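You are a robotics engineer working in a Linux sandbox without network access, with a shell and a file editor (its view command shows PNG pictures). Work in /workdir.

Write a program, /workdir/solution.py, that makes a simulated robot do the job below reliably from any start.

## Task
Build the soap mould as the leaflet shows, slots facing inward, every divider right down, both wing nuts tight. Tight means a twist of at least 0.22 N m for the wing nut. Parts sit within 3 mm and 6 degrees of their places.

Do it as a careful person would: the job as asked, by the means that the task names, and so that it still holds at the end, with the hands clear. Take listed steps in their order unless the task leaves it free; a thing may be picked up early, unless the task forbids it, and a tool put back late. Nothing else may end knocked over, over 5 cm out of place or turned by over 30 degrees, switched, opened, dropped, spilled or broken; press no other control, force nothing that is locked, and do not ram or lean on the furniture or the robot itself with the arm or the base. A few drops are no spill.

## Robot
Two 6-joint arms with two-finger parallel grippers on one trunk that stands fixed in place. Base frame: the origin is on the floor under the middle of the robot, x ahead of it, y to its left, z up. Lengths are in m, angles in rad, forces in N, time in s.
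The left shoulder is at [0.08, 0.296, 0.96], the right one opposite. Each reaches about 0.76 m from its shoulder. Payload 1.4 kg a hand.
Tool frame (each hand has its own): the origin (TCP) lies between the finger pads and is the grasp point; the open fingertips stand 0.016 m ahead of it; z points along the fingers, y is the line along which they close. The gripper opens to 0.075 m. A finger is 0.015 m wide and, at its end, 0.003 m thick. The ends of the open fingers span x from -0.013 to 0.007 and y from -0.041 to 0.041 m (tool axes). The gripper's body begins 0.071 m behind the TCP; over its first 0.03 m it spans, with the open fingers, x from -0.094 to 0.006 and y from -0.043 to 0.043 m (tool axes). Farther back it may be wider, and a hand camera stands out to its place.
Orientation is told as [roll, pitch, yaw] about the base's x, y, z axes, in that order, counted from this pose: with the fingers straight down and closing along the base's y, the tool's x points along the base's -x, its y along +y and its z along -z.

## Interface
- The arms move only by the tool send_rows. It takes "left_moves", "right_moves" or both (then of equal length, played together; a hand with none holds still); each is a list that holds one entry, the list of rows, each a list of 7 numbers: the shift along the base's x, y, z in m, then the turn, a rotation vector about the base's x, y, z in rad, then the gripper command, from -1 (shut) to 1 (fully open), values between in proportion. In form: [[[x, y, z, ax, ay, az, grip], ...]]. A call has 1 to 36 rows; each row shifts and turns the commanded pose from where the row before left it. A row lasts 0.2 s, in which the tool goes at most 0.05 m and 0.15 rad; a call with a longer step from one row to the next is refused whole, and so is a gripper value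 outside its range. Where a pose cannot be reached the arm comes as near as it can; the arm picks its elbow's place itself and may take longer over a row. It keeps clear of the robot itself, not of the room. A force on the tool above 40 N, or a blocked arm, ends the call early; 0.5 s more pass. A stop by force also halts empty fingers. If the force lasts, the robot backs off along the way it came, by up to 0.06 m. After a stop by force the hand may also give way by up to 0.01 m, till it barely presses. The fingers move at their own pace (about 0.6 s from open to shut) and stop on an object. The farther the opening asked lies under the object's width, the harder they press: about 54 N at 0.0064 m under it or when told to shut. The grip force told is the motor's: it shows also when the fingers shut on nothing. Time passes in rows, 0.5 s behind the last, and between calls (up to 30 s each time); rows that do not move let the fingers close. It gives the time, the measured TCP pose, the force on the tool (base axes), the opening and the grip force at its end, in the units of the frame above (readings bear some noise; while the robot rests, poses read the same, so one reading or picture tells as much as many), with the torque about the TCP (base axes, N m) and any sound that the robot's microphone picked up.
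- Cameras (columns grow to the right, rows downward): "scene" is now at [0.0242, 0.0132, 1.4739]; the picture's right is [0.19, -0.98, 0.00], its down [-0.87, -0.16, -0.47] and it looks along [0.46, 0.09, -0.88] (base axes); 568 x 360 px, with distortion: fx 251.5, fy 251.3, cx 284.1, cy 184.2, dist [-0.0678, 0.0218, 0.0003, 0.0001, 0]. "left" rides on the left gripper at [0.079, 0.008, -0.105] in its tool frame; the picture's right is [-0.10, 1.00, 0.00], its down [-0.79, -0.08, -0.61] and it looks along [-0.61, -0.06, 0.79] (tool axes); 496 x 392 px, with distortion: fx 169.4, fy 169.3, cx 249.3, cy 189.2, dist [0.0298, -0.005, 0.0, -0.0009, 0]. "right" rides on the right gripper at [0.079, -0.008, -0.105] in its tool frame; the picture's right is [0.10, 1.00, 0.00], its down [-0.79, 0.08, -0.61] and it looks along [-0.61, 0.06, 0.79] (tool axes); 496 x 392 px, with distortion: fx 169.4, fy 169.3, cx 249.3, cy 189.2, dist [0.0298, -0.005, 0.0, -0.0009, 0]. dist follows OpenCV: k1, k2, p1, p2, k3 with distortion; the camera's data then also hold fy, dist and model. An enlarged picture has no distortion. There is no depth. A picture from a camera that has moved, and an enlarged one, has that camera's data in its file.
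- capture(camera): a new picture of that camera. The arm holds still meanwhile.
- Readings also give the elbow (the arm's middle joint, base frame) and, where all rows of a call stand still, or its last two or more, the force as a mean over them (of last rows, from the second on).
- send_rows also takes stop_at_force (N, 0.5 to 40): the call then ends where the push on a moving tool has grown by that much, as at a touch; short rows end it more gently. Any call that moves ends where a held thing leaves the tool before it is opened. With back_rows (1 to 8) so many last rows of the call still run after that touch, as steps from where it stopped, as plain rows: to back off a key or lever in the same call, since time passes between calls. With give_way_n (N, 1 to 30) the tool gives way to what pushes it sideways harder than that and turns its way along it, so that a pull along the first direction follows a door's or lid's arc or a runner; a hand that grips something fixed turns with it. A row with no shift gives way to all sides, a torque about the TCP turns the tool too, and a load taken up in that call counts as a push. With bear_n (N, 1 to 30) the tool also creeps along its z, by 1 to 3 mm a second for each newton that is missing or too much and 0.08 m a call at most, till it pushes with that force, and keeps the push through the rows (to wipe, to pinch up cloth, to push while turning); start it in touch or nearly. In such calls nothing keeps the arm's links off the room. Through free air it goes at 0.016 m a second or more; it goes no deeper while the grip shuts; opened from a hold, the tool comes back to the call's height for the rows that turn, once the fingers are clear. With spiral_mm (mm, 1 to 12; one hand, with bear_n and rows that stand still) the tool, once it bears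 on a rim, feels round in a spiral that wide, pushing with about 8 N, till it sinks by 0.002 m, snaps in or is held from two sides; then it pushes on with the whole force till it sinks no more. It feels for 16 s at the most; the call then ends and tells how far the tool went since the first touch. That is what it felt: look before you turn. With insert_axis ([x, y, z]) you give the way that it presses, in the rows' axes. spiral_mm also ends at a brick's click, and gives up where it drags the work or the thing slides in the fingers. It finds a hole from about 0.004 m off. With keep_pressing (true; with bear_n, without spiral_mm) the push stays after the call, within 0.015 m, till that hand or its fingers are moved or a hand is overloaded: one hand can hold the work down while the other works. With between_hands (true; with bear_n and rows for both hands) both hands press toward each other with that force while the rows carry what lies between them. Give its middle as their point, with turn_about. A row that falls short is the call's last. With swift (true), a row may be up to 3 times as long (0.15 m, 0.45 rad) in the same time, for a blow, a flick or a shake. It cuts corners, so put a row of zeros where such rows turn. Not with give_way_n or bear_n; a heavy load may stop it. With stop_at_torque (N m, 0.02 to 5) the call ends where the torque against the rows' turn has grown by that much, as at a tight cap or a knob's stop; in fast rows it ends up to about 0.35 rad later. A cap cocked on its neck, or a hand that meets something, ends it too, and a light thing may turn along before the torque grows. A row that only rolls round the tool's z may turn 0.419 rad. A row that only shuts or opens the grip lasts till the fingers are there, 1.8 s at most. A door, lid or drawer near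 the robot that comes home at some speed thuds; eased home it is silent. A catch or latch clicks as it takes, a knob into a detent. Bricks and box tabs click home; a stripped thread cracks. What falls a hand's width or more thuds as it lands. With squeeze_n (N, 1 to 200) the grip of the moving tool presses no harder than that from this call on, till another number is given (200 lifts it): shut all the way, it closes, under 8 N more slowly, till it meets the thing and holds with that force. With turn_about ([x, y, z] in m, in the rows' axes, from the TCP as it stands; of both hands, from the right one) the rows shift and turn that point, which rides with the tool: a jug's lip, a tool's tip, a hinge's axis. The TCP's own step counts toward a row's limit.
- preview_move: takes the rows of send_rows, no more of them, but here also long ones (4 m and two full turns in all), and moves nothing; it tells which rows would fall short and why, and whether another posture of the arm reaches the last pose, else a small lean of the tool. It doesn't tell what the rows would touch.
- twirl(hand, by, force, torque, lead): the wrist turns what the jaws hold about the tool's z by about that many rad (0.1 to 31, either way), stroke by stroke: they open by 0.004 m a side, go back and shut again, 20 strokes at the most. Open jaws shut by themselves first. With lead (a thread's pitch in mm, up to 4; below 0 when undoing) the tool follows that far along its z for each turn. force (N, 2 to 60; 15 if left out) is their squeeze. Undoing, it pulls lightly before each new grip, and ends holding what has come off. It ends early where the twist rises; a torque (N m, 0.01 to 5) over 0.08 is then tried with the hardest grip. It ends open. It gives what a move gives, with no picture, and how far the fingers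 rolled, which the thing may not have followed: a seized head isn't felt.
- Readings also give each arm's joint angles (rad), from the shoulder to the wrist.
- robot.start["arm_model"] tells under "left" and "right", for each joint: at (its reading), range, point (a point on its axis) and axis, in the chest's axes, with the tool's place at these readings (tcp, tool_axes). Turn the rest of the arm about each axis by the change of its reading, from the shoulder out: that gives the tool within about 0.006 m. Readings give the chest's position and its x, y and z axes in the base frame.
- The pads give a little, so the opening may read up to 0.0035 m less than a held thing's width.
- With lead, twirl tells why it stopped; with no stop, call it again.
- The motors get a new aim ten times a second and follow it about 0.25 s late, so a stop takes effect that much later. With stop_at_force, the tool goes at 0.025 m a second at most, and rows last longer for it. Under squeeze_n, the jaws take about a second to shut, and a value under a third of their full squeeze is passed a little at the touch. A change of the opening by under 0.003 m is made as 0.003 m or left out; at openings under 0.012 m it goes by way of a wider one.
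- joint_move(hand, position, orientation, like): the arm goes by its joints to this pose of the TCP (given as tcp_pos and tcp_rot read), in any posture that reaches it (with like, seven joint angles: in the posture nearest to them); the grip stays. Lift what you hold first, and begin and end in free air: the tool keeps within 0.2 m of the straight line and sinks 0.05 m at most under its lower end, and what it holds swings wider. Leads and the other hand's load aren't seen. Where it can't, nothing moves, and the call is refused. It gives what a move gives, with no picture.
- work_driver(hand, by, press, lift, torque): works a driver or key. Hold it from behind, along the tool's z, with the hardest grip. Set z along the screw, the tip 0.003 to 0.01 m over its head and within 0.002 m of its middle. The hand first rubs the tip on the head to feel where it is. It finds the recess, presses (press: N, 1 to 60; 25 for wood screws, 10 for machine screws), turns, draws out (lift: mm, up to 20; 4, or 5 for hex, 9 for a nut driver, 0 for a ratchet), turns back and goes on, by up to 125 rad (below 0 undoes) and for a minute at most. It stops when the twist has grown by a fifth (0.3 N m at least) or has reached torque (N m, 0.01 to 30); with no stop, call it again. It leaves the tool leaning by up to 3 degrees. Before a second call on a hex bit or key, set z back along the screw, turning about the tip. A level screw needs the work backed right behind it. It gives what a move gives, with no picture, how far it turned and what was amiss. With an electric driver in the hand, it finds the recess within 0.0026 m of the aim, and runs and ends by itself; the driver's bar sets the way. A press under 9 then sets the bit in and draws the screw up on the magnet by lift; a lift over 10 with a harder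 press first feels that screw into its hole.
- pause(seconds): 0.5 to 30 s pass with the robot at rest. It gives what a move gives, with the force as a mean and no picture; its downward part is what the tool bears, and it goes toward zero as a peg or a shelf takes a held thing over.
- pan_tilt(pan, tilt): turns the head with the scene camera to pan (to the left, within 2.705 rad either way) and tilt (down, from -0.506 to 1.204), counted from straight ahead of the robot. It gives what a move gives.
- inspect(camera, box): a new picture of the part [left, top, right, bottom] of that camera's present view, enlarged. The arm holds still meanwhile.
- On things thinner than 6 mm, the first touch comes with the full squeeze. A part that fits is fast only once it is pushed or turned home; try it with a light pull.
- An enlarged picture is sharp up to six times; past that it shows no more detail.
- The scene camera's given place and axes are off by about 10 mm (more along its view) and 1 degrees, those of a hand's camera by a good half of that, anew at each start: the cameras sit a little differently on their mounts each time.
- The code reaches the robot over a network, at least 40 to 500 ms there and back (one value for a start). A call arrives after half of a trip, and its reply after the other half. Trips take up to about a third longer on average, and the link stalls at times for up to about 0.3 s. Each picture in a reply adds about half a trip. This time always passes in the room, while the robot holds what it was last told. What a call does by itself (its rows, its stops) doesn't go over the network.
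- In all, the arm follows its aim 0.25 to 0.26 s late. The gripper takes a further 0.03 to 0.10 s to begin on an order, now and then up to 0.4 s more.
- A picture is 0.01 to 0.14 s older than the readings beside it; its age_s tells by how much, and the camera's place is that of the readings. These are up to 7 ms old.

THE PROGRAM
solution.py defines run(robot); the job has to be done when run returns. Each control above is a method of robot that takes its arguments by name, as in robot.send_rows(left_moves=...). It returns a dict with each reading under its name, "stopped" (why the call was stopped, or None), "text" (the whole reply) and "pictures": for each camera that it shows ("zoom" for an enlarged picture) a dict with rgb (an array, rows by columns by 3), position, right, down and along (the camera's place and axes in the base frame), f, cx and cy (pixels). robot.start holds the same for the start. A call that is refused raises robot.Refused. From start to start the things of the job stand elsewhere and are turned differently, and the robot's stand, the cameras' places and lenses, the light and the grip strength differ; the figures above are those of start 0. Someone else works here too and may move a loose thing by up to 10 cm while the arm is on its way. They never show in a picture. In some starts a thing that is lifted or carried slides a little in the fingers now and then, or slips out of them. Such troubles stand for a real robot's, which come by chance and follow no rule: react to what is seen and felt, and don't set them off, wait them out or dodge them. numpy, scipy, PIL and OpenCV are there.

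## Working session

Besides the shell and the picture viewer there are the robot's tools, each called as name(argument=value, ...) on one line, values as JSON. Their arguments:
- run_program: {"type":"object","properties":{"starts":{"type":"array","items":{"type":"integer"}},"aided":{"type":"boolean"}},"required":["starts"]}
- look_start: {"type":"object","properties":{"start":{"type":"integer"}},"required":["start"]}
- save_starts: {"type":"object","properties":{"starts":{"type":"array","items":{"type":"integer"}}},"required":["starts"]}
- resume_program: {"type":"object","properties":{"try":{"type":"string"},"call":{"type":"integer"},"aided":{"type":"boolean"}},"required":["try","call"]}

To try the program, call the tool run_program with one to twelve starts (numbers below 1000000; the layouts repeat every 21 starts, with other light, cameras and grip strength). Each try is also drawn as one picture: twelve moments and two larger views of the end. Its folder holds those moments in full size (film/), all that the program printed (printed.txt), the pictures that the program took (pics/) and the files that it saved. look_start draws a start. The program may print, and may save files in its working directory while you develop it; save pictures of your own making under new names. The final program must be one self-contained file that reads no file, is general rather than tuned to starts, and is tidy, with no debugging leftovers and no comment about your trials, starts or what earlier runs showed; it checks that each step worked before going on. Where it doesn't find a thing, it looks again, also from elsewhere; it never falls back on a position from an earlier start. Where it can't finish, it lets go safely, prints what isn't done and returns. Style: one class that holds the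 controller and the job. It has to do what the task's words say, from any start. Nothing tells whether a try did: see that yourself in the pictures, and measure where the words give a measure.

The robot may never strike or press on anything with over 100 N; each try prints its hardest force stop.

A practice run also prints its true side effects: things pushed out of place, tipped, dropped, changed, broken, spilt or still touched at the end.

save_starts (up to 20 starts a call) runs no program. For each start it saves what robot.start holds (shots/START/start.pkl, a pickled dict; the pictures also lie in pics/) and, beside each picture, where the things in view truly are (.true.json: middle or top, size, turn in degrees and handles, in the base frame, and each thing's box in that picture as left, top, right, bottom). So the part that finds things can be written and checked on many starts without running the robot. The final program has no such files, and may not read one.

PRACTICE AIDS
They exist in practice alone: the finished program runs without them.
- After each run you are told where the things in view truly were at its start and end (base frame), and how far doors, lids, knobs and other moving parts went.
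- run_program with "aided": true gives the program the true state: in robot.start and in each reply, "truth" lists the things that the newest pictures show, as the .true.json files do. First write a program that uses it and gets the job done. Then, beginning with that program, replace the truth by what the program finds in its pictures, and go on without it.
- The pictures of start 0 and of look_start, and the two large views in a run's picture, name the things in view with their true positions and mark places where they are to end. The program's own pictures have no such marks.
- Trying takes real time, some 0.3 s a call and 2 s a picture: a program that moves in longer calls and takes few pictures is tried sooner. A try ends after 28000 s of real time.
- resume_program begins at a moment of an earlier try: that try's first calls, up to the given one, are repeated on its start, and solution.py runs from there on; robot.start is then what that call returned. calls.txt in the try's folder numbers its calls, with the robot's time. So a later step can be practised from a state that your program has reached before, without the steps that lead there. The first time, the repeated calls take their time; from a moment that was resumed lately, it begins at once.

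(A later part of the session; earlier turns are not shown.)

```bash
cd /workdir && cat src/b_*.py src/c_*.py
```

```text
# ------------------------------------------------------------------ arms

JOINT_AXES = np.eye(3)[[2, 1, 1, 1, 2, 0]]
STRAIGHT = np.array([0, 0, np.pi / 2, 0, np.pi / 2, 0])
REAL_JOINTS = [0, 1, 3, 4, 5, 6]


def make_chain(model, chest):
    """An arm's links in the posture with a level forearm, from which all joint angles are counted here."""
    now, ranges, points, axes = (np.array(model[key], float)[REAL_JOINTS] for key in ("at", "range", "point", "axis"))
    points, axes, carry = points + chest, unit(axes), np.eye(4)
    for k in range(6):
        points[k], axes[k] = apply(carry, points[k]), carry[:3, :3] @ axes[k]
        carry = pose(points[k], turn(axes[k] * (STRAIGHT[k] - now[k]))) @ pose(-points[k]) @ carry
    sign = np.sign((axes * JOINT_AXES).sum(1))
    points[:, 1], points[4:, 0], points[4:, 2] = points[0, 1], points[4, 0], points[3, 2]
    tcp = apply(carry, np.array(model["tcp"]) + chest)
    tool = pose((tcp[0], points[0, 1], tcp[2]), (carry[:3, :3] @ np.array(model["tool_axes"]).T).round())
    limits = np.sort((ranges - STRAIGHT[:, None]) * sign[:, None], 1)
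    return Record(points=points, tool=tool, limits=limits)


def forward(chain, angles):
    """The tool's pose for one or many postures."""
    result = chain.tool
    for k in range(5, -1, -1):
        spin = turn(np.multiply.outer(angles[..., k], JOINT_AXES[k]))
        result = pose(chain.points[k] - spin @ chain.points[k], spin) @ result
    return result


def inverse(chain, tools):
    """Joint angles for one or many tool poses, and how far they stay from the arm's limits (rad)."""
    root, shoulder, elbow, wrist, centre = chain.points[:5]
    axes = tools[..., :3, :3] @ chain.tool[:3, :3].T
    reach = tools[..., :3, 3] - axes @ (chain.tool[:3, 3] - centre)
    x, y = reach[..., 0] - root[0], reach[..., 1] - root[1]
    swing = np.arctan2(y, x)
    cos, sin = np.cos(swing)[..., None], np.sin(swing)[..., None]
    ahead, aside = cos * axes[..., 0, :] + sin * axes[..., 1, :], cos * axes[..., 1, :] - sin * axes[..., 0, :]
    pitch = np.arctan2(-axes[..., 2, 0], ahead[..., 0])
    pitch = np.where(pitch < -np.pi / 2, pitch + 2 * np.pi, pitch)
    bend, roll = np.arcsin(aside[..., 0].clip(-1, 1)), np.arctan2(-aside[..., 2], aside[..., 1])
    upper, lower = (complex(*link[[0, 2]]) for link in (elbow - shoulder, wrist - elbow))
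    span = (np.hypot(x, y) + root[0] - shoulder[0] + 1j * (reach[..., 2] - shoulder[2])
            - (centre[0] - wrist[0]) * np.exp(-1j * pitch))
    fold = (np.abs(span) ** 2 - abs(upper) ** 2 - abs(lower) ** 2) / (2 * abs(upper) * abs(lower))
    third = np.arccos(fold.clip(-1, 1)) + np.angle(lower / upper)
    second = np.angle((upper + lower * np.exp(-1j * third)) / span)
    angles = np.stack([swing, second, third, pitch - second - third, bend, roll], -1)
    room = np.minimum(angles - chain.limits[:, 0], chain.limits[:, 1] - angles).min(-1)
    return angles, np.minimum(room, 3 * (0.99 - np.abs(fold)))


def spaced(chain, postures, shift, spin):
    """Postures along a path through the given ones, at most a shift and a spin apart, closer at its ends."""
    fine = np.vstack([postures[:1]] + [np.linspace(a, b, 2 + int(np.abs(b - a).max() / 0.03))[1:]
                                       for a, b in zip(postures, postures[1:])])
    tools = forward(chain, fine)
    steps = gap(tools[:-1], tools[1:])
    clock = np.r_[0, np.maximum(norm(steps[:, :3], axis=1) / shift, norm(steps[:, 3:], axis=1) / spin).cumsum()]
    pace = np.ones(int(np.ceil(clock[-1])) + 1)
    pace[[0, -1]] = 0.5
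    ticks = pace.cumsum() * clock[-1] / pace.sum()
    return np.array([np.interp(ticks, clock, column) for column in fine.T]).T


# ------------------------------------------------------------------ pictures

def classify(image):
    """Flags for each pixel the colours it may have. The green table top sets the white balance."""
    image = cv2.GaussianBlur(image, (0, 0), 0.6) + 2
    r, g, b = np.moveaxis(image, 2, 0)
    table = (r < 0.89 * g) & (b < 0.88 * g) & (g > 40)
    if table.mean() > 0.03:
        r, b = r * 0.78 / np.median(r[table] / g[table]), b * 0.795 / np.median(b[table] / g[table])
    top = np.maximum(np.maximum(r, g), b)
    rich = 1 - np.minimum(np.minimum(r, g), b) / top
    bright = top / (np.median(g[table]) if table.mean() > 0.03 else np.median(top))
    hue = np.arctan2(g - b, r - g) / DEG
    green = (hue > 112) & (rich > 0.14)
    grey = (rich < 0.27) & (bright < 0.7) & ~(green & (hue > 122))
    flags = {GREEN: green,
             GREY: cv2.morphologyEx(grey.astype(np.uint8), cv2.MORPH_OPEN, np.ones((5, 5))),
             WHITE: (rich < 0.17) & (bright > 0.7) & ~green | (image.min(2) > 215),
             LIGHT: (hue > 47) & (hue < 90) & (rich > 0.2) & (rich < 0.64) & (bright > 0.5),
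             DARK: (hue > 10) & (hue < 49) & (rich > 0.17),
             GOLD: (hue > 47) & (hue < 105) & (rich > 0.57),
             PURPLE: (hue > -100) & (hue < -5) & (rich > 0.12)}
    return sum(mask.astype(np.uint8) * np.uint8(colour) for colour, mask in flags.items())


def make_view(picture):
    """An undistorted and labelled picture with its pinhole data."""
    rgb, f, centre = picture["rgb"], picture["f"], np.array([picture["cx"], picture["cy"]], float)
    if "dist" in picture:
        lens = np.array([[f, 0, centre[0]], [0, picture["fy"], centre[1]], [0, 0, 1]])
        ideal = np.array([[f, 0, centre[0]], [0, f, centre[1]], [0, 0, 1]])
        maps = cv2.initUndistortRectifyMap(lens, np.array(picture["dist"], float), None, ideal,
                                           rgb.shape[1::-1], cv2.CV_32FC1)
        rgb = cv2.remap(rgb, *maps, cv2.INTER_LINEAR, borderMode=cv2.BORDER_REPLICATE)
    image = cv2.GaussianBlur(rgb.astype(np.float32), (0, 0), 0.7)
    axes = Rotation.from_matrix(np.array([picture[k] for k in ("right", "down", "along")]).T).as_matrix()
    return Record(image=image, labels=classify(image), f=f, centre=centre, size=np.array(rgb.shape[1::-1]),
                  stated=pose(picture["position"], axes))


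def project(view, points):
    return view.f * points[..., :2] / points[..., 2:].clip(1e-4) + view.centre


def read_pixels(image, pixels):
    """Interpolated values of a picture at any array of pixel places."""
    flat = pixels.astype(np.float32).reshape(len(pixels), -1, 2)
    mode = cv2.INTER_NEAREST if image.dtype == np.uint8 else cv2.INTER_LINEAR
    values = cv2.remap(image, flat[..., 0], flat[..., 1], mode, borderMode=cv2.BORDER_REPLICATE)
    return values.reshape(pixels.shape[:-1] + image.shape[2:])


def edges_in_sight(shape, frame, scene):
    """The edge points of a shape that the camera sees, and which of them border on another colour.

    frame is the shape's pose and scene a list of (shape, pose), all in the camera's frame.
    """
    eye = inv(frame)[:3, 3]
    sight = unit(eye - shape.at)
    one, two = (shape.one * sight).sum(1), (shape.two * sight).sum(1)
    rim = (one * two < 0) & shape.convex
    seen = np.where(shape.round, rim, (np.maximum(one, two) > 0.02) | ~shape.convex)
    index = np.flatnonzero(seen & (np.abs((shape.along * sight).sum(1)) < 0.97))
    points = apply(frame, shape.at[index] + 0.15 * MM * shape.out[index])
    across = unit(np.cross(shape.along[index], sight[index]))
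    across *= np.where((across * shape.out[index]).sum(1) < 0, -1, 1)[:, None]
    beyond = 3 * apply(frame, shape.at[index] + 1.0 * MM * across)
    hidden, outline = np.zeros(len(index), bool), rim[index] & ~shape.metal[index]
    for other, place in scene:
        back = inv(place)
        hidden |= crossed(other, apply(back, points), back[:3, 3])
        if other.colour == shape.colour:
            outline[outline] = ~crossed(other, apply(back, beyond[outline]), back[:3, 3])
    return index[~hidden], across[~hidden], outline[~hidden]


def search_edges(view, shape, frame, sight, reach):
    """Looks across each edge point, up to reach pixels each way, for steps of the right colours."""
    index, across, outline = sight
    points = apply(frame, shape.at[index])
    pixels = project(view, points)
    ok = (points[:, 2] > 0.02) & (pixels > 4).all(1) & (pixels < view.size - 5).all(1) & (outline | (reach <= 4))
    if not ok.any():
        return None
    index, across, outline, points, pixels = index[ok], across[ok], outline[ok], points[ok], pixels[ok]
    along = unit(project(view, points + 0.1 * MM * shape.along[index] @ frame[:3, :3].T) - pixels)
    normal = along[:, ::-1] * (-1, 1)
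    outward = project(view, points + 0.1 * MM * across @ frame[:3, :3].T) - pixels
    normal *= np.sign((normal * outward).sum(1))[:, None]
    steps = np.arange(-reach - 3, reach + 4)
    line = pixels[:, None] + steps[:, None] * normal[:, None]
    profile = sum(read_pixels(view.image, line + k * along[:, None]) for k in (-1.5, 0, 1.5)) / 3
    shade = profile.mean(2, keepdims=True)
    profile += (profile - shade) * 200 / (shade + 20)
    labels = read_pixels(view.labels, line)
    slope = norm(profile[:, 2:] - profile[:, :-2], axis=2)
    before, here, after = slope[:, 1:-3], slope[:, 2:-2], slope[:, 3:-1]
    own = labels & (GOLD | LIGHT | WHITE if shape.colour == GOLD else shape.colour) > 0
    grey = (labels & GREY > 0) & ~own
    inner, outer = own[:, :-6] | own[:, 1:-5], own[:, 6:]
    covered = grey[:, :-6] | grey[:, 6:]
    right = np.where(outline[:, None], inner & ~outer, inner | outer) & ~covered | shape.metal[index, None]
    weight = np.where((here > before) & (here >= after) & (here > 6) & right, (here / 30).clip(0, 1), 0)
    fine = (0.5 * (before - after) / (before - 2 * here + after).clip(None, -1e-6)).clip(-0.5, 0.5)
    return Record(view=view, index=index, normal=normal, weight=weight, counts=outline & ~covered[:, reach],
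                  found=steps[3:-3] + fine + (pixels * normal).sum(1)[:, None])


def narrowing(pixels):
    """Search reaches that close in from an error of so many pixels."""
    return [round(reach) for reach in min(pixels, 50) * 0.62 ** np.arange(6) if reach > 4.5] + [4, 3, 2, 2]


def fit(views, camera, doubt, bodies, covers=(), reaches=(12, 8, 6, 4, 3, 2, 2)):
    """Moves the camera and the bodies until their edges lie on those of the pictures.

    doubt is the covariance of the camera's pose. A body has a shape, a pose, and a slack for each shift and
    turn in its own axes; a held one is posed in the camera's frame, as are the covers, which only hide things.
    Each body is given its match (the share of its outline found), its support (the points found) and a score.
    """
    start, rest = camera, [body.pose for body in bodies]
    prior = np.diag(np.concatenate([np.zeros(6)] + [1 / np.square(body.slack) for body in bodies]))
    prior[:6, :6] = inv(doubt)

    def frame_of(body):
        return body.pose if body.held else inv(camera) @ body.pose

    for reach in reaches:
        scene = [(body.shape, frame_of(body)) for body in bodies]
        searches = []
        for k, (shape, frame) in enumerate(scene):
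            sight = edges_in_sight(shape, frame, scene + list(covers))
            searches += [(k, s) for view in views if (s := search_edges(view, shape, frame, sight, reach))]
        for _ in range(3):
            drift = np.concatenate([gap(start, camera)] +
                                   [gap(np.eye(4), inv(r) @ body.pose) for r, body in zip(rest, bodies)])
            matrix, pull = prior.copy(), -prior @ drift
            tally = np.zeros((len(bodies), 4))
            for k, s in searches:
                body, frame, rows = bodies[k], frame_of(bodies[k]), np.arange(len(s.index))
                local = body.shape.at[s.index]
                points = apply(frame, local)
                scale = s.view.f / points[:, 2].clip(0.01)
                noise = np.hypot(max(0.7, reach / 2.5), 0.15 * MM * scale)
                misses = s.found - (project(s.view, points) * s.normal).sum(1)[:, None]
                weights = s.weight * np.exp(-0.5 * (misses / noise[:, None]) ** 2)
                best = weights.argmax(1)
                s.miss, s.trust = misses[rows, best], weights[rows, best]
                good = (s.weight[rows, best] > 0) & (np.abs(s.miss) < 1.5 * noise)
                tally[k] += (good & s.counts).sum(), s.counts.sum(), good.sum(), (s.trust - 0.3).sum()
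                push = np.c_[s.normal, -(s.normal * points[:, :2]).sum(1) * scale / s.view.f] * scale[:, None]
                outer, inner = push @ camera[:3, :3].T, push @ frame[:3, :3]
                s.slopes = np.c_[-outer, -np.cross(points @ camera[:3, :3].T, outer), inner, np.cross(local, inner)]
                s.slopes[:, :6] *= not body.held
                slots = np.r_[0:6, 6 + 6 * k:12 + 6 * k]
                weighted = s.slopes.T * (s.trust / (2 * noise) ** 2)
                matrix[np.ix_(slots, slots)] += weighted @ s.slopes
                pull[slots] += weighted @ s.miss
            step = np.linalg.solve(matrix, pull).reshape(-1, 6)
            camera = moved(camera, step[0, :3], step[0, 3:])
            for body, change in zip(bodies, step[1:]):
                body.pose = body.pose @ pose(change[:3], turn(change[3:]))
    for body, (found, wanted, support, score) in zip(bodies, tally):
        body.match, body.support, body.score = found / max(wanted, 1), support, score
    return Record(camera=camera, doubt=inv(matrix), searches=searches)


def silhouette(view, shape, frame, shrink=1):
    """Mask of the pixels that a shape covers, in the picture reduced by a factor."""
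    mask = np.zeros(-(-view.size[::-1] // shrink), np.uint8)
    for corners in shape.solids:
        points = apply(frame, corners)
        if points[:, 2].min() > 0.01:
            pixels = (project(view, points) / shrink).clip(-5000, 5000)
            cv2.fillConvexPoly(mask, cv2.convexHull((8 * pixels).round().astype(np.int32)), 1, shift=3)
    return mask
```

```bash
cd /workdir && cat src/d_parts.py src/d_plan.py
```

```text
# ------------------------------------------------------------------ the hand and the parts (sizes in mm)

BOTH = (1, -1)


@lru_cache(None)
def jaws(opening):
    """The two fingers, in the tool's frame."""
    cuts = ((16, -4.7, 2.8, 0), (-1, -22.6, 5.6, 0.8), (-15, -31, 8.8, 0.8), (-28, -39.6, 14.6, 0.8), (-60, -90, 24, 0.8))
    return make_shape("jaws", GREY, [np.array([[x, way * (opening / 2 + y), z] for z, slant, thick, inner in pair
                                       for x, y in ((7, inner), (7, thick), (slant, inner), (slant, inner + 2))])
                             for way in BOTH for pair in zip(cuts, cuts[1:])], step=2.0)


WRIST = make_shape("wrist", GREY, [box(-94, 6, -52, 52, -101, -68), rod(-44, 36, -240, -101, 8),
                          box(60, 100, -28, 28, -126, -84), box(6, 80, -14, 14, -130, -100)], step=8.0)

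BASE = make_shape("base", DARK, [rod(110 * way, 3.85, 18, 88) for way in BOTH] +
                  [box(-135, 135, -75, 75, 0, 10), box(-135, 135, -46.3, 46.3, 10, 18)] +
                  [box(-135, 135, 59.7 * way, 75 * way, 10, 18) for way in BOTH] +
                  [box(122.7 * end, 135 * end, 46.3 * way, 59.7 * way, 10, 18) for end in BOTH for way in BOTH],
                  metal=(0, 1))
SIDE = make_shape("long side", LIGHT, [box(-122, 122, -6, 2, 0, 48), box(-122, 122, 2, 6, 0, 8)] +
                  [box(a * way, b * way, 2, 6, 8, 48) for a, b in ((2.7, 41.8), (47.2, 86.3), (97.7, 122)) for way in BOTH])
END = make_shape("short end", LIGHT, [box(-50, 50, -5, 1, 0, 40)] + [box(2.7 * way, 50 * way, 1, 5, 0, 40) for way in BOTH], step=2.0)
SPINE = make_shape("long divider", WHITE, [box(-90, 90, -2, 2, 0, 17.5)] +
                   [box(a * way, b * way, -2, 2, 17.5, 36) for a, b in ((2.7, 41.8), (47.2, 90)) for way in BOTH])
CROSS = make_shape("cross divider", PURPLE, [box(-50, 50, -2, 2, 18.5, 36), upright_plate(((-16, 36), (-14, 54), (14, 54), (16, 36)), 2)] +
                   [box(2.7 * way, 50 * way, -2, 2, 0, 18.5) for way in BOTH], step=2.0)
BAR = make_shape("clamp bar", DARK, [box(-68, 68, -9, 9, 6, 16)] + [box(60 * way, 68 * way, -9, 9, 0, 6) for way in BOTH],
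                 rings=[(16, 4.6, 1), (6, 4.6, -1)], step=2.0)
WING = np.array([(6.2, 2.2), (11.7, 3.7), (18.65, 12.5), (18.1, 18.3), (13.9, 19.3), (6.2, 10.6)])
NUT = make_shape("wing nut", GOLD, [np.vstack([rod(0, 7.8, 0, 9.3), rod(0, 6.75, 10.2, 10.2)[::2]])] +
                 [upright_plate(WING * (way, 1), 1.55) for way in BOTH], rings=[(10.2, 4.3, 1), (0, 4.3, -1)], step=1.2)
BLOCK = make_shape("divider block", LIGHT, [box(-35, 35, -61, 61, 0, 6)] +
                   [box(-35, 35, max(y - 14.3, -61), min(y + 14.3, 61), 6, 14) for y in (-68, -34, 0, 34, 68)])
LEAFLET = make_shape("leaflet", WHITE, [np.array([[x, y, z] for x in (-210, 210) for y, z in ((-97, 0), (97, 0), (0, 270), (50, 270))])],
                     step=10.0)


def resting(shape, quarter):
    """The pose of a shape that lies on the origin, rolled by so many quarter turns about its length."""
    frame = pose(axes=turn([quarter * np.pi / 2, 0, 0]))
    corners = apply(frame, [shape.low, shape.high])
    return moved(frame, (*-corners.mean(0)[:2], -corners[:, 2].min()))


for kind, quarters in ((BASE, [0]), (BLOCK, [0]), (SIDE, [0, 1, 3]), (END, [0, 1, 3]), (SPINE, [1]), (CROSS, [1]),
                       (BAR, [0, 1, 2]), (NUT, [1, 0])):
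    kind.rests = [resting(kind, quarter) for quarter in quarters]
    kind.yaws = np.radians({GOLD: [0, 180, *range(30, 180, 30), *range(210, 360, 30)], LIGHT: [0, 180]}.get(kind.colour, [0]))
LOOSE = (SIDE, END, SPINE, CROSS, BAR, NUT)
RACK = [(SPINE, level(0, 0.051, 0.006))] + [(CROSS, level(0, y, 0.006)) for y in (0.017, -0.017, -0.051)]

FIXED = np.full(6, 1e-5)
PLAY = np.array([0.7 * MM, 0.4 * MM, 0.4 * MM, 0.7 * DEG, 0.2 * DEG, 0.2 * DEG])
IN_HAND = np.array([1.5 * MM, 0.6 * MM, 0.3 * MM, 0.6 * DEG, 0.2 * DEG, 0.6 * DEG])
SLIPPED = np.array([4 * MM, 1 * MM, 4 * MM, 1.5 * DEG, 3 * DEG, 1.5 * DEG])
SINKING = np.array([1.5 * MM, 0.3 * MM, 6 * MM, 0.4 * DEG, 3 * DEG, 0.2 * DEG])


def pinches(width, places, tilts, facing=np.eye(3), pad=(1, 16), spare=24, sink=0):
    """Grasps across a width, with the pad's point (tool x, z) at each of the places (x, y, z, cost) on a part.

    A positive tilt leans the hand toward its camera. The jaws first open wider by spare, and are set down
    deeper by sink, so that they feel the table.
    """
    return [Record(tool=pose(np.multiply(place, MM), facing @ turn(UP * flip) @ turn([0, -tilt * DEG, 0]) @ FINGERS_DOWN)
                   @ pose((-pad[0] * MM, 0, -pad[1] * MM)),
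                   width=width * MM, opening=(width + spare) * MM, cost=cost, sink=sink * MM)
            for *place, cost in places for flip in (0, np.pi) for tilt in tilts]


def both_ways(z, costs):
    return [(x, 0, z, cost) for offset, cost in costs.items() for x in {offset, -offset}]


TILTS = (-30, -20, -10, 0, 10, 20, 30, 38, 45)
SIDE.grasps = pinches(12, both_ways(30, {0: 0, 25: 0, 55: 0.1, 72: 0.5}), TILTS)
END.grasps = pinches(10, both_ways(25, {0: 0, 20: 0.1, 28: 0.2, 38: 0.8}), TILTS)
SPINE.grasps = pinches(4, both_ways(21, {22: 0, 65: 0.5}), TILTS, spare=20)
CROSS.grasps = pinches(4, both_ways(40, {0: 0}), TILTS, spare=20)
BAR.grasps = pinches(18, both_ways(10, {0: 0, 22: 0.1, 45: 0.8}), TILTS)
NUT.grasps = pinches(37, [(0, 0, 14, 0)], range(-130, 131, 5), turn(UP * np.pi / 2), pad=(1, 13), spare=16, sink=4)
BASE.grasps = [grasp for yaw in range(0, 180, 15)
               for grasp in pinches(8, both_ways(40, {110: 0}), TILTS[2:], turn(UP * yaw * DEG), pad=(0, 5), spare=30)]
for kind in (SIDE, END, SPINE, CROSS, BAR):
    for grasp in kind.grasps:  # the camera should see the end of the part that lies under it
        x, _, z = apply(inv(grasp.tool), kind.corners).T
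        grasp.cost += min(3, 100 * max(0, (x - 0.15 * z).max() - 0.075))

SIDE.seats = [level(0, -0.053, 0.01), level(0, 0.053, 0.01, np.pi)]
END.seats = [level(0.092 * way, 0, 0.018, way * np.pi / 2) for way in BOTH]
SPINE.seats = [level(0, 0, 0.018)]
CROSS.seats = [level(x, 0, 0.018, np.pi / 2) for x in (0.0445, 0, -0.0445)]
BAR.seats = [level(0.11 * way, 0, 0.052, np.pi / 2) for way in BOTH]
NUT.seats = [level(0.11 * way, 0, 0.068) for way in BOTH]
SIDE.drop, END.drop, SPINE.drop, CROSS.drop, BAR.drop, NUT.drop = 0.008, 0.04, 0.04, 0.04, 0.03, 0.02


# ------------------------------------------------------------------ finding things on the table

CELL = 2 * MM
CORNER = np.array([0.1, -0.7])
CELLS = (700, 420)
LAYER, LAYERS = 4 * MM, 18
STEADY = np.diag([2 * MM] * 3 + [0.3 * DEG] * 3) ** 2
ROUGH = np.diag([20 * MM] * 3 + [3.5 * DEG] * 3) ** 2


def map_to_view(view, camera, height):
    """The homography from a level map over the table, whose rows run along x and columns along y, to a view."""
    plane = inv(camera)[:3] @ [[0, CELL, CORNER[0]], [CELL, 0, CORNER[1]], [0, 0, TABLE + height], [0, 0, 1]]
    return np.array([[view.f, 0, view.centre[0]], [0, view.f, view.centre[1]], [0, 0, 1]]) @ plane


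def from_above(view, camera, image, height):
    """A picture of a view laid on a level map."""
    mapping = map_to_view(view, camera, height)
    laid = cv2.warpPerspective(image, mapping, CELLS, flags=cv2.INTER_NEAREST | cv2.WARP_INVERSE_MAP)
    depth = np.add.outer(mapping[2, 1] * np.arange(CELLS[1]), mapping[2, 0] * np.arange(CELLS[0]) + mapping[2, 2])
    return laid * (depth > 0.02)


def disc(diameter):
    size = 2 * round(diameter / CELL / 2) + 1
    return cv2.getStructuringElement(cv2.MORPH_ELLIPSE, (size, size))


def patches(mask):
    """The connected patches of a map, the largest first: their cells' places, and the rectangle round them."""
    count, labels, stats, _ = cv2.connectedComponentsWithStats(mask.astype(np.uint8))
    for index in 1 + np.argsort(-stats[1:, cv2.CC_STAT_AREA]):
        points = np.argwhere(labels == index) * CELL + CORNER
        centre, (length, width), angle = cv2.minAreaRect(points.astype(np.float32))
        yield Record(points=points, centre=centre, length=max(length, width) + CELL, width=min(length, width) + CELL,
                     yaw=angle * DEG + (np.pi / 2 if width > length else 0))


def spot_base(view, camera):
    """The base as a body posed in the camera's frame, or None."""
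    labels = from_above(view, camera, view.labels, 14 * MM)
    wood = cv2.morphologyEx((labels & DARK > 0).astype(np.uint8), cv2.MORPH_CLOSE, disc(8 * MM))
    for patch in patches(cv2.morphologyEx(wood, cv2.MORPH_OPEN, disc(0.05))):
        if 0.2 < patch.length < 0.36 and 0.09 < patch.width < 0.22:
            body = Record(shape=BASE, pose=inv(camera) @ level(*patch.centre, TABLE, patch.yaw), held=True,
                          slack=np.repeat([0.02, 0.06], 3))
            fit([view], np.eye(4), ROUGH, [body], reaches=(36, 24, 16, 10, 6, 4, 3, 2))
            if body.match > 0.8 and body.support > 300:
                return body
    return None


def cells_of(points):
    """Row and column in the map of each point."""
    return tuple(((points[..., :2] - CORNER) / CELL).round().astype(int).clip(0, np.array(CELLS[::-1]) - 1).T)


def footprint(points, margin=0.0):
    """The map's cells that lie under the hull of some points, or within a margin of it."""
    mask = np.zeros(CELLS[::-1], np.uint8)
    rows, columns = cells_of(points)
    cv2.fillConvexPoly(mask, cv2.convexHull(np.c_[columns, rows].astype(np.int32)), 1)
    return cv2.dilate(mask, disc(2 * margin)) > 0


def carve(shots, known=(), top=None):
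    """For each colour, how sure it is that a place over the table has it: a stack of maps, one for each LAYER.

    shots are (view, camera) pairs; what they show of the known things, or beside the table top, is left out.
    """
    colours = (GREEN, WHITE, LIGHT, DARK, GOLD, PURPLE)
    votes = np.zeros((len(colours), LAYERS, *CELLS[::-1]), np.float32)
    for view, camera in shots:
        masks = {colour: view.labels & colour for colour in colours}
        masks[GREEN] = cv2.erode(masks[GREEN], np.ones((3, 3)))
        masks[LIGHT] = cv2.morphologyEx(masks[LIGHT], cv2.MORPH_OPEN, np.ones((3, 3)))
        masks[GOLD] = cv2.dilate(masks[GOLD], np.ones((3, 3)))
        labels = sum(masks.values())
        if top is not None:
            ground = cv2.warpPerspective(top.astype(np.uint8), map_to_view(view, camera, 0), tuple(view.size))
            labels[ground == 0] &= GREEN
        for thing in known:
            hidden = cv2.dilate(silhouette(view, thing.shape, inv(camera) @ thing.pose), np.ones((5, 5)))
            labels[hidden > 0] &= ~np.uint8(thing.shape.colour | GOLD)
        away = np.indices(CELLS[::-1]).T * CELL + CORNER - camera[:2, 3]
        weight = ((np.square(away).sum(2).T + (camera[2, 3] - TABLE) ** 2) ** -2).astype(np.float32, order="C")
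        for layer in range(LAYERS):
            laid = from_above(view, camera, labels, layer * LAYER)
            for count, colour in zip(votes[:, layer], colours):
                cv2.accumulate(weight, count, laid & colour)
    seen = votes.sum(0) + 1e-6
    shares = {colour: count / (0.7 * count + 0.3 * seen + 3 * votes[0]) for colour, count in zip(colours, votes)}
    return shares | {GREEN: votes[0] / seen}


def search(shares, members, allowed, yaws=np.arange(90) * 4 * DEG):
    """The place on the table where a group of (shape, pose) fills the carved colours best, and its score."""
    probes = []
    for shape, frame in members:
        chosen = np.flatnonzero(shape.convex & ~shape.round & ~shape.metal & (shape.at[:, 2] < 0.06))
        chosen = chosen[np.linspace(0, len(chosen) - 1, 60 // len(members) + 10).astype(int)]
        for reach, worth in ((-1.5 * MM, 1), (7 * MM, -1)):
            probes.append((shares[shape.colour], apply(frame, shape.at[chosen] + reach * shape.out[chosen]),
                           worth / len(chosen) / len(members)))

    def scores(cells, yaw):
        total = 0
        for share, points, worth in probes:
            offsets = (points @ turn(UP * yaw).T / (CELL, CELL, LAYER)).round().astype(int)
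            index = offsets[:, 2].clip(0, LAYERS - 1) * share[0].size + offsets[:, 0] * CELLS[0] + offsets[:, 1]
            total += worth * share.take(np.add.outer(cells @ (CELLS[0], 1), index), mode="clip").sum(1)
        return total

    def best(cells, angles):
        table = np.array([scores(cells, yaw) for yaw in angles])
        row, column = np.unravel_index(table.argmax(), table.shape)
        return table.max(), cells[column], angles[row]

    cells = 2 * np.argwhere(allowed[::2, ::2])
    if not len(cells):
        return 0, np.eye(4)
    _, cell, yaw = best(cells, yaws)
    score, cell, yaw = best(cell + np.argwhere(np.ones((7, 7))) - 3, yaw + np.arange(-6, 7) * DEG)
    return score, level(*(cell * CELL + CORNER), TABLE, yaw)


def map_table(shots):
    """The cells of the table top, and the leaflet's pose."""
    shares = carve(shots)
    green = cv2.morphologyEx((shares[GREEN][0] > 0.6).astype(np.uint8), cv2.MORPH_OPEN, disc(0.02))
    points = next(patches(green)).points
    far = footprint(points) & footprint(box(0.6, 1, -1, 1, 0, 0))
    behind = far & (shares[GREEN][0] < 0.3)
    behind[::4] = behind[:, ::4] = False
    leaflet = search(shares, [(LEAFLET, np.eye(4))], behind, np.arange(-120, -59, 4) * DEG)[1]
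    top = far.astype(np.uint8)
    top[cells_of(points)] = 1
    top = cv2.morphologyEx(np.pad(top, 60), cv2.MORPH_CLOSE, disc(0.2))[60:-60, 60:-60]
    return cv2.erode(top, disc(0.016)) > 0, leaflet


def locate(shots, top, allowed, known, wanted):
    """Gives each wanted group of parts its likeliest place on the table, and other guesses there.

    A group is a list of parts that keep their places to each other. Returns the groups that were not found.
    """
    known, missing, last = list(known), [], None
    for group in wanted:
        first = group[0]
        if first.shape is not last:
            shares, last = carve(shots, known, top), first.shape
        free = allowed & ~np.any([footprint(apply(k.pose, k.shape.corners), 8 * MM) for k in known], 0)
        layouts = [[(part.shape, rest @ inv(first.pose) @ part.pose) for part in group] for rest in first.shape.rests]

        def guess(members, cells):
            shape, frame = members[-1]
            layer = 2 if first.shape is BASE else round(apply(frame, shape.middle)[2] / LAYER)
            score, place = search(shares, members, cells & (shares[shape.colour][layer] > 0.35))
            return score + 0.1 * (members is layouts[0]), place @ members[0][1]

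        score, place = max((guess(members, free) for members in layouts), key=lambda entry: entry[0])
        if score < 0.22:
            missing.append(group)
            continue
        near = free & footprint(apply(place, first.shape.middle)[None], 0.04)
        others = [guess(members, near) for members in layouts] if len(group) == 1 else [(score, place)]
        change = place @ inv(first.pose)
        for part in group:
            part.pose = change @ part.pose
        first.guesses = [frame for value, frame in others if value > 0.12]
        DEBUG('located', first.shape.name, np.array([v for v, _ in others]), place[:3, 3] * 1e3, round(yaw_of(place) / DEG))
        known += group
    return missing
```

```bash
cd /workdir && cat src/e_core.py src/f_find.py
```

```text
# ------------------------------------------------------------------ the job

SHIVER = np.array([0.5, 1.1, -0.8, 0.7, -0.65, -0.7]) * DEG
FOLDED = np.array([0, -0.2, 0.3, 1.35, 0, 0])
STRETCHED = np.array([0, 0.45, -0.45, 1.35, 0, 0])
CARRY = np.array([0, 0.1, 0.05, 1.35, 0, 0])
WIDE_OPEN = 0.075
RELEASE = 0.01
PROBES = np.array([(0, 0), (0, 0), (1.5, 0), (-1.5, 0), (0, 1), (0, -1), (3, 0), (-3, 0), (0, 0)])
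SLOPS = list(product((0, -10, 10, -20, 20, -35, 35, -50, 50), (0, -7, 7, -15, 15, -25, 25, -35, 35)))
ASIDE = 0.69


class Setback(Exception):
    """A step did not work out."""


class MouldBuilder:
    """Controls both arms and builds the mould."""

    def __init__(self, robot):
        self.robot = robot
        self.parts = []
        self.reserved = False
        self.arms = [self.make_arm(side) for side in ("left", "right")]
        self.note(robot.start)

    # -------------------------------------------------------------- moving

    def make_arm(self, side):
        start = self.robot.start
        chain = make_chain(start["arm_model"][side], np.array(start["chest position"]))
        tool = self.read_pose(start, side)
        angles = inverse(chain, tool)[0]
        outward = np.sign(chain.points[0, 1]) * np.eye(6)[0]
        view = make_view(start["pictures"][side])
        return Record(side=side, outward=outward, chain=chain, angles=angles, aim=angles, sag=np.zeros(6),
                      offsets=np.zeros(6), fix=np.eye(4), opening=WIDE_OPEN, load=None, resting=False,
                      mount=inv(tool) @ view.stated, lens=Record(f=view.f, centre=view.centre, size=view.size))

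    @staticmethod
    def read_pose(reply, side):
        axes = Rotation.from_euler("xyz", reply[side + "_tcp_rot"]).as_matrix() @ FINGERS_DOWN
        return pose(reply[side + "_tcp_pos"], axes)

    def note(self, reply):
        """Takes in the readings of a reply."""
        self.reply = reply
        for arm in self.arms:
            arm.angles = inverse(arm.chain, self.read_pose(reply, arm.side))[0]
            arm.width = reply[arm.side + "_gripper_width"]
            arm.force, arm.torque = (np.array(reply[arm.side + key]) for key in ("_ft_force", "_torque"))

    @staticmethod
    def posture(arm):
        """The joint angles as they truly are."""
        return arm.angles + arm.offsets

    def tool(self, arm):
        return arm.fix @ forward(arm.chain, self.posture(arm))

    @staticmethod
    def solve(arm, tools):
        return inverse(arm.chain, inv(arm.fix) @ tools)

    def send(self, arm, aims, **options):
        """Sends one row for each commanded posture. Returns why the robot stopped early, if it did."""
        for first in range(0, len(aims), 36):
            batch = np.vstack([arm.aim, aims[first:first + 36]])
            tools = forward(arm.chain, batch)
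            rows = np.c_[gap(tools[:-1], tools[1:]), np.full(len(batch) - 1, 2 * arm.opening / WIDE_OPEN - 1)]
            self.note(self.robot.send_rows(**{arm.side + "_moves": [rows.tolist()]}, **options))
            arm.resting, stopped = False, self.reply["stopped"]
            arm.aim = arm.angles if stopped else batch[-1]
            if stopped:
                return stopped
        return None

    def glide(self, arm, postures, pace=1.0, shiver=0.0, **options):
        """Moves through true postures. A shiver, which dies away at the end, keeps the joints from sticking."""
        pace = min(pace, 0.6) if shiver else pace
        path = spaced(arm.chain, np.vstack([arm.aim + arm.offsets - arm.sag, postures]), 0.04 * pace, 0.12 * pace)
        if shiver:
            path = np.vstack([path, [path[-1]] * 4])
            left = np.arange(len(path))[::-1]
            path += np.outer((-1) ** left * (left / 4).clip(0, 1), shiver * SHIVER)
        return self.send(arm, path - arm.offsets + arm.sag, **options)

    def slide(self, arm, *goals, **options):
        """Moves the tool along straight lines through the given poses."""
        tools = [arm.fix @ forward(arm.chain, arm.aim + arm.offsets - arm.sag)]
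        for goal in goals:
            start, step = tools[-1], gap(tools[-1], goal)
            count = 1 + int(max(norm(step[:3]) / 0.015, norm(step[3:]) / 0.1))
            tools += [moved(start, *np.split(step * (k + 1) / count, 2)) for k in range(count)]
        return self.glide(arm, self.solve(arm, np.array(tools[1:]))[0], **options)

    def settle(self, arm, goal, within=1.2 * MM, tries=3, pace=0.4):
        """Moves to a pose in free air and corrects until the tool is there; what a joint lacks is its sag."""
        for _ in range(tries):
            self.slide(arm, goal, pace=pace, shiver=1)
            miss = gap(self.tool(arm), goal)
            arm.sag = (arm.sag + 0.5 * (self.solve(arm, goal)[0] - self.posture(arm))).clip(-3 * DEG, 3 * DEG)
            if norm(miss[:3]) < within and norm(miss[3:]) < within / 0.15:
                break

    def grip(self, arm, opening, **options):
        arm.opening = opening
        self.send(arm, arm.aim[None], **options)

    def other(self, arm):
        return self.arms[arm is self.arms[0]]

    @staticmethod
    def hand(tool, opening, load=None):
        """The shapes and poses of a hand and its load."""
        return [(jaws(round(opening / MM)), tool), (WRIST, tool)] + ([(load.shape, tool @ load.held)] if load else [])

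    def things(self, *left_out):
        """The shapes and poses of what stands on the table."""
        loads = [arm.load for arm in self.arms if arm.load]
        return [(part.shape, part.pose) for part in self.parts if part not in loads and part not in left_out]

    @staticmethod
    def room(members, things, enough=0.03):
        """How far some shapes stay from others, from the table and from the walls, up to a bound."""
        least = enough
        for shape, frame in members:
            corners = apply(frame, shape.corners)
            height = corners[:, 2].min() - TABLE
            least = min(least, height + (0.012 if shape is not WRIST and height > -1 * MM else 0),
                        ASIDE - np.abs(corners[:, 1]).max())
            for thing in things:
                least = clearance(shape, frame, *thing, least) if least > 0 else least
        return least

    def travel(self, arm, goal, alone=True):
        """Moves to a posture, swinging as far up on the way as it takes to keep clear of everything."""
        other = self.other(arm)
        if alone:
            self.rest(other)
        things = self.things() + self.hand(self.tool(other), other.width, other.load)
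        start, arm.fix = self.posture(arm), np.eye(4)

        def room_at(posture):
            return self.room(self.hand(forward(arm.chain, posture), arm.opening, arm.load), things)

        needed, ways = min(0.025, 0.8 * room_at(start), 0.8 * room_at(goal)), []
        for shares in sorted(product((0, 0.15, 0.4, 1), repeat=2), key=sum):
            vias = [end + share * (CARRY - end) * (0, 1, 1, 1, 1, 0) for end, share in zip((start, goal), shares)]
            path = spaced(arm.chain, np.array([start, *vias, goal]), 0.025, 0.15)
            ways.append((min(map(room_at, path)), [*vias, goal]))
            if ways[-1][0] >= needed:
                break
        if stopped := self.glide(arm, max(ways, key=lambda way: way[0])[1], pace=0.7 if arm.load else 1):
            raise Setback(f"the {arm.side} arm was stopped on its way ({stopped})")

    def rest(self, arm):
        if not arm.resting:
            self.travel(arm, FOLDED + 25 * DEG * arm.outward, alone=False)
            arm.resting = True

    # -------------------------------------------------------------- looking

    def camera(self, arm):
        return self.tool(arm) @ arm.mount

    def picture(self, arm, points=None, rim=12):
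        """A view through the hand's camera, enlarged to the given points (camera's frame) if there are any."""
        if points is None:
            return make_view(self.robot.capture(camera=arm.side)["pictures"][arm.side])
        size = arm.lens.size
        pixels = project(arm.lens, points).clip(0, size)
        half = size / 2 * ((np.ptp(pixels, axis=0) + 2 * rim) / size).max().clip(1 / 6, 1)
        middle = ((pixels.min(0) + pixels.max(0)) / 2).clip(half, size - half)
        corners = np.r_[middle - half, middle + half].round().astype(int).tolist()
        return make_view(self.robot.inspect(camera=arm.side, box=corners)["pictures"]["zoom"])

    def vantages(self, arm, point, distance, heading, slant=0.0):
        """Postures that have a point in the free part of the picture, the nearest to the wishes first."""
        radial = np.arctan2(*(point - arm.chain.points[0])[1::-1])
        turns, slants, ranges = (a.ravel() for a in np.meshgrid(np.arange(-8, 9) * 15 * DEG, np.arange(8) * 9 * DEG,
                                                                distance * np.array([1, 1.25, 1.6])))
        facing = turn(np.outer(radial + turns, UP))
        axes = facing @ turn(np.outer(16 * DEG - slants, (0, 1, 0))) @ FINGERS_DOWN
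        sight = facing @ np.c_[np.sin(slants), 0 * slants, -np.cos(slants)][..., None]
        tools = pose(point - ranges[:, None] * sight[..., 0] - axes @ arm.mount[:3, 3], axes)
        postures, room = self.solve(arm, tools)
        cost = np.abs(wrap(radial + turns - heading)) + np.abs(slants - slant) + 2 * np.log(ranges / distance)
        order = np.argsort(cost)
        return postures[order[room[order] > 0.1]]

    def survey(self):
        """Looks over the whole table with both hands. Returns each view with its arm and joint readings."""
        shots = []
        for arm in self.arms:
            self.rest(arm)
        for arm in self.arms:
            for swing, posture in ((20, STRETCHED), (-15, STRETCHED), (-50, STRETCHED),
                                   (-60, FOLDED), (-20, FOLDED), (25, FOLDED)):
                self.glide(arm, posture + swing * DEG * arm.outward)
                shots.append(Record(arm=arm, angles=arm.angles, view=self.picture(arm)))
        return shots

    @staticmethod
    def camera_of(shot):
        return forward(shot.arm.chain, shot.angles + shot.arm.offsets) @ shot.arm.mount

    def sight_fingers(self, arm):
        """Measures where the camera sits on the hand. Returns that pose and the share of the fingers found."""
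        fingers = Record(shape=jaws(round(arm.width / MM)), pose=inv(arm.mount), held=True,
                         slack=np.repeat([0.01, 0.007], 3))
        view = self.picture(arm, apply(fingers.pose, box(0, 0, -0.05, 0.05, -0.03, 0.03)))
        fit([view], np.eye(4), ROUGH, [fingers], reaches=(50, 35, 20, 12, 8, 6, 5))
        return inv(fingers.pose), fingers.match

    def calibrate(self, shots):
        """Finds the joints' offsets and the cameras' mounts from several views of the fingers and of the base."""
        found = [(body.match * body.support, self.camera_of(shot) @ body.pose) for shot in shots
                 if (body := spot_base(shot.view, self.camera_of(shot)))]
        if not found:
            raise Setback("the base is not in sight")
        rough = max(found, key=lambda entry: entry[0])[1]
        sightings = []
        for arm in self.arms:
            mounts, radial = [], np.arctan2(*(rough[:3, 3] - arm.chain.points[0])[1::-1])
            for aside, distance, slant in ((0, 0.36, 40), (50, 0.3, 0), (25, 0.36, 0), (0, 0.3, 0),
                                           (-25, 0.3, 40), (-50, 0.3, 0)):
                self.glide(arm, self.vantages(arm, rough[:3, 3], distance, radial + aside * DEG, slant * DEG)[0],
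                           shiver=1)
                if sum(match > 0.85 for _, match in mounts) < 2:
                    mounts.append(self.sight_fingers(arm))
                view = self.picture(arm)
                body = spot_base(view, self.camera(arm))
                if body:
                    close = self.picture(arm, apply(body.pose, BASE.at))
                    fit([close], np.eye(4), ROUGH, [body], reaches=(24, 16, 10, 6, 4, 3, 2, 2))
                if body and body.match > 0.8:
                    if np.dot((self.camera(arm) @ body.pose)[:3, 0], rough[:3, 0]) < 0:
                        body.pose = body.pose @ level(0, 0, 0, np.pi)
                    sightings.append(Record(arm=arm, angles=arm.angles, base=body.pose))
                shots.append(Record(arm=arm, angles=arm.angles, view=view))
            best = max(match for _, match in mounts)
            changes = [gap(arm.mount, mount) for mount, match in mounts if match > 0.8 * best]
            arm.mount = moved(arm.mount, *np.split(np.median(changes, 0), 2))
            self.rest(arm)
        mounts = [arm.mount for arm in self.arms]

        def misfit(values):
            for arm, mount, (offsets, change) in zip(self.arms, mounts, values[3:].reshape(2, 2, 6)):
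                arm.offsets, arm.mount = offsets, pose(change[:3], turn(change[3:])) @ mount
            base = level(*values[:2], TABLE, values[2])
            gaps = [gap(self.camera_of(s), base @ inv(s.base)) / np.repeat([1.2 * MM, 0.2 * DEG], 3) for s in sightings]
            return np.r_[np.ravel(gaps), values[3:] / np.tile(np.repeat([2 * DEG, 0.6 * MM, 0.3 * DEG], (6, 3, 3)), 2)]

        result = least_squares(misfit, np.r_[rough[:2, 3], yaw_of(rough), np.zeros(24)], loss="soft_l1")
        misfit(result.x)
        DEBUG('cal', len(sightings), result.x[:2] * 1e3, result.x[2] / DEG, result.fun[:-24].reshape(-1, 6).std(0),
              result.x[3:].reshape(2, 12) * np.repeat([57.3, 1e3, 57.3], (6, 3, 3)))
        for arm in self.arms:
            arm.chain.limits = arm.chain.limits + arm.offsets[:, None]
        return level(*result.x[:2], TABLE, result.x[2])

    def add_part(self, shape, frame=np.eye(4), on=None):
        """on is the part that carries this one; guesses are the poses it may have until it has been examined."""
        part = Record(number=len(self.parts), shape=shape, pose=frame, on=on, held=None, guesses=[])
        self.parts.append(part)
        return part

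    def group(self, part):
        """The part that stands on the table under this one, or itself, followed by all that it carries."""
        root = part.on or part
        return [root] + [other for other in self.parts if other.on is root]

    def take_stock(self):
        """Calibrates the arms and finds everything on the table."""
        shots = self.survey()
        base = self.calibrate(shots)
        self.top, leaflet = map_table([(shot.view, self.camera_of(shot)) for shot in shots])
        self.ground = self.top & footprint(box(0, 0.8, -ASIDE, ASIDE, 0, 0))
        self.ground &= ~footprint(apply(leaflet, box(-0.21, 0.21, -0.095, 0.4, 0, 0)))
        known = [self.add_part(LEAFLET, leaflet), self.add_part(BASE, base)]
        self.base, self.block = known[1], self.add_part(BLOCK)
        for shape, frame in RACK:
            self.add_part(shape, frame, self.block)
        for shape in (SIDE, SIDE, BAR, BAR, END, END, NUT, NUT):
            self.add_part(shape)
        self.search_table(shots, known)

    def search_table(self, shots, known):
        """Finds all but the known parts in the shots, and looks again from other places for any that are missing."""
        wanted = [self.group(part) for part in self.parts if not part.on and part not in known]
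        for x in (0.4, 0.62, None):
            views = [(shot.view, self.camera_of(shot)) for shot in shots]
            missing = locate(views, self.top, self.ground, known, wanted)
            if not missing:
                return
            for arm, y in product(self.arms if x else [], (0.45, 0.25, 0.05)):
                point = np.array([x, y * arm.outward[0], TABLE])
                self.rest(self.other(arm))
                self.glide(arm, self.vantages(arm, point, 0.32, 0)[0])
                shots.append(Record(arm=arm, angles=arm.angles, view=self.picture(arm)))
        raise Setback(f"a {missing[0][0].shape.name} is nowhere to be seen")

    def match(self, arm, views, group, doubt, reaches):
        """Fits a group of parts, which may have shifted on the table, and the hand's load to some views."""
        camera, centre = self.camera(arm), apply(group[0].pose, group[0].shape.middle)
        shifts = np.c_[np.eye(6)[:, :2] * doubt[0], np.r_[np.cross(UP, camera[:3, 3] - centre), UP] * doubt[1]]
        bodies = [Record(shape=part.shape, pose=part.pose, held=False, slack=PLAY if part.on else FIXED) for part in group]
        if arm.load:
            bodies.append(Record(shape=arm.load.shape, pose=inv(arm.mount) @ arm.load.held, held=True, slack=IN_HAND))
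        near = [thing for thing in self.things(*(self.parts[part.number] for part in group))
                if norm(thing[1][:3, 3] - centre) < 0.25]
        covers = [(shape, inv(camera) @ frame) for shape, frame in near + self.hand(self.tool(arm), arm.width)[:1]]
        result = fit(views, camera, STEADY + shifts @ shifts.T, bodies, covers, reaches)
        change = camera @ inv(result.camera)
        result.shift = about(centre, UP * turn_of(change), (apply(change, centre) - centre) * (1, 1, 0))
        result.fix, result.bodies = result.shift @ inv(change), bodies
        result.view, result.covers = views[-1], covers
        return result

    def accept(self, arm, group, result):
        """Takes a match for true: what is level in it goes to the parts, the rest corrects the arm."""
        for part, body in zip(group, result.bodies):
            part.pose = result.shift @ body.pose
        arm.fix = result.fix @ arm.fix
        if arm.load:
            arm.load.held = arm.mount @ result.bodies[-1].pose

    def look(self, arm, part, *spots, doubt=(4 * MM, 1.5 * DEG)):
        """Measures a part that is about where it was, with its group and the load. Says whether it was there.

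        Each of the spots, which are sets of points, gets an enlarged picture.
        """
        group, views = self.group(part), []
        for points in spots or [apply(part.pose, part.shape.at)]:
            points = apply(inv(self.camera(arm)), points)
            spread = doubt[0] / np.median(norm(points, axis=1))
            views.append(self.picture(arm, points, 6 + 2 * spread * arm.lens.f))
        result = self.match(arm, views, group, doubt, narrowing(2.5 * spread * views[-1].f))
        REPORT(self, arm, 'look', part, result)
        body = result.bodies[group.index(part)]
        if body.match < 0.6 or body.support < 25:
            return None
        self.accept(arm, group, result)
        return result

    def go_and_see(self, part, distance, aside=0.0, slant=20 * DEG):
        """Brings the nearer hand's camera over a part. Returns that arm."""
        point = apply(part.pose, part.shape.middle)
        arm = min(self.arms, key=lambda each: norm(point - each.chain.points[0]))
        radial, things = np.arctan2(*(point - arm.chain.points[0])[1::-1]), self.things()
        arm.fix, arm.opening = np.eye(4), WIDE_OPEN
        for posture in self.vantages(arm, point, distance, radial + aside, slant):
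            if self.room(self.hand(forward(arm.chain, posture), WIDE_OPEN), things) >= 0.03:
                self.travel(arm, posture)
                return arm
        raise Setback(f"there is no place to look at the {part.shape.name} from")

    def examine(self, part):
        """Settles from close by how a part lies, out of its guesses and their look-alikes."""
        group, shape = self.group(part), part.shape
        layout = [inv(group[0].pose) @ member.pose for member in group]
        for aside in (0, 45 * DEG, -45 * DEG):
            arm = self.go_and_see(part, 0.17 + 0.5 * shape.high[0], aside)
            guesses = part.guesses or [part.pose]
            for margin, yaws in ((0.02, shape.yaws), (0.004, shape.yaws[:2])):
                points = np.vstack([apply(inv(self.camera(arm)) @ member.pose, member.shape.at) for member in group])
                distance = np.median(norm(points, axis=1))
                view = self.picture(arm, points, 6 + margin * arm.lens.f / distance)
                results = []
                for guess, yaw in product(guesses, yaws):
                    frame = about(apply(guess, shape.middle), UP * yaw) @ guess
                    trial = [Record(**vars(member) | dict(pose=frame @ place)) for member, place in zip(group, layout)]
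                    results.append(self.match(arm, [view], trial, (margin / 2, 8 * margin),
                                              narrowing(margin * view.f / distance)))
                results.sort(key=lambda result: -sum(body.score for body in result.bodies))
                DEBUG('  scores', np.array([sum(body.score for body in result.bodies) for result in results[:8]]))
                REPORT(self, arm, 'examine', part, results[0])
                if results[0].bodies[0].match < 0.6:
                    break
                self.accept(arm, group, results[0])
                guesses = [result.shift @ result.bodies[0].pose for result in results[:2]]
            else:
                part.guesses = []
                return
        raise Setback(f"the {shape.name} is not where it seemed to be")
```

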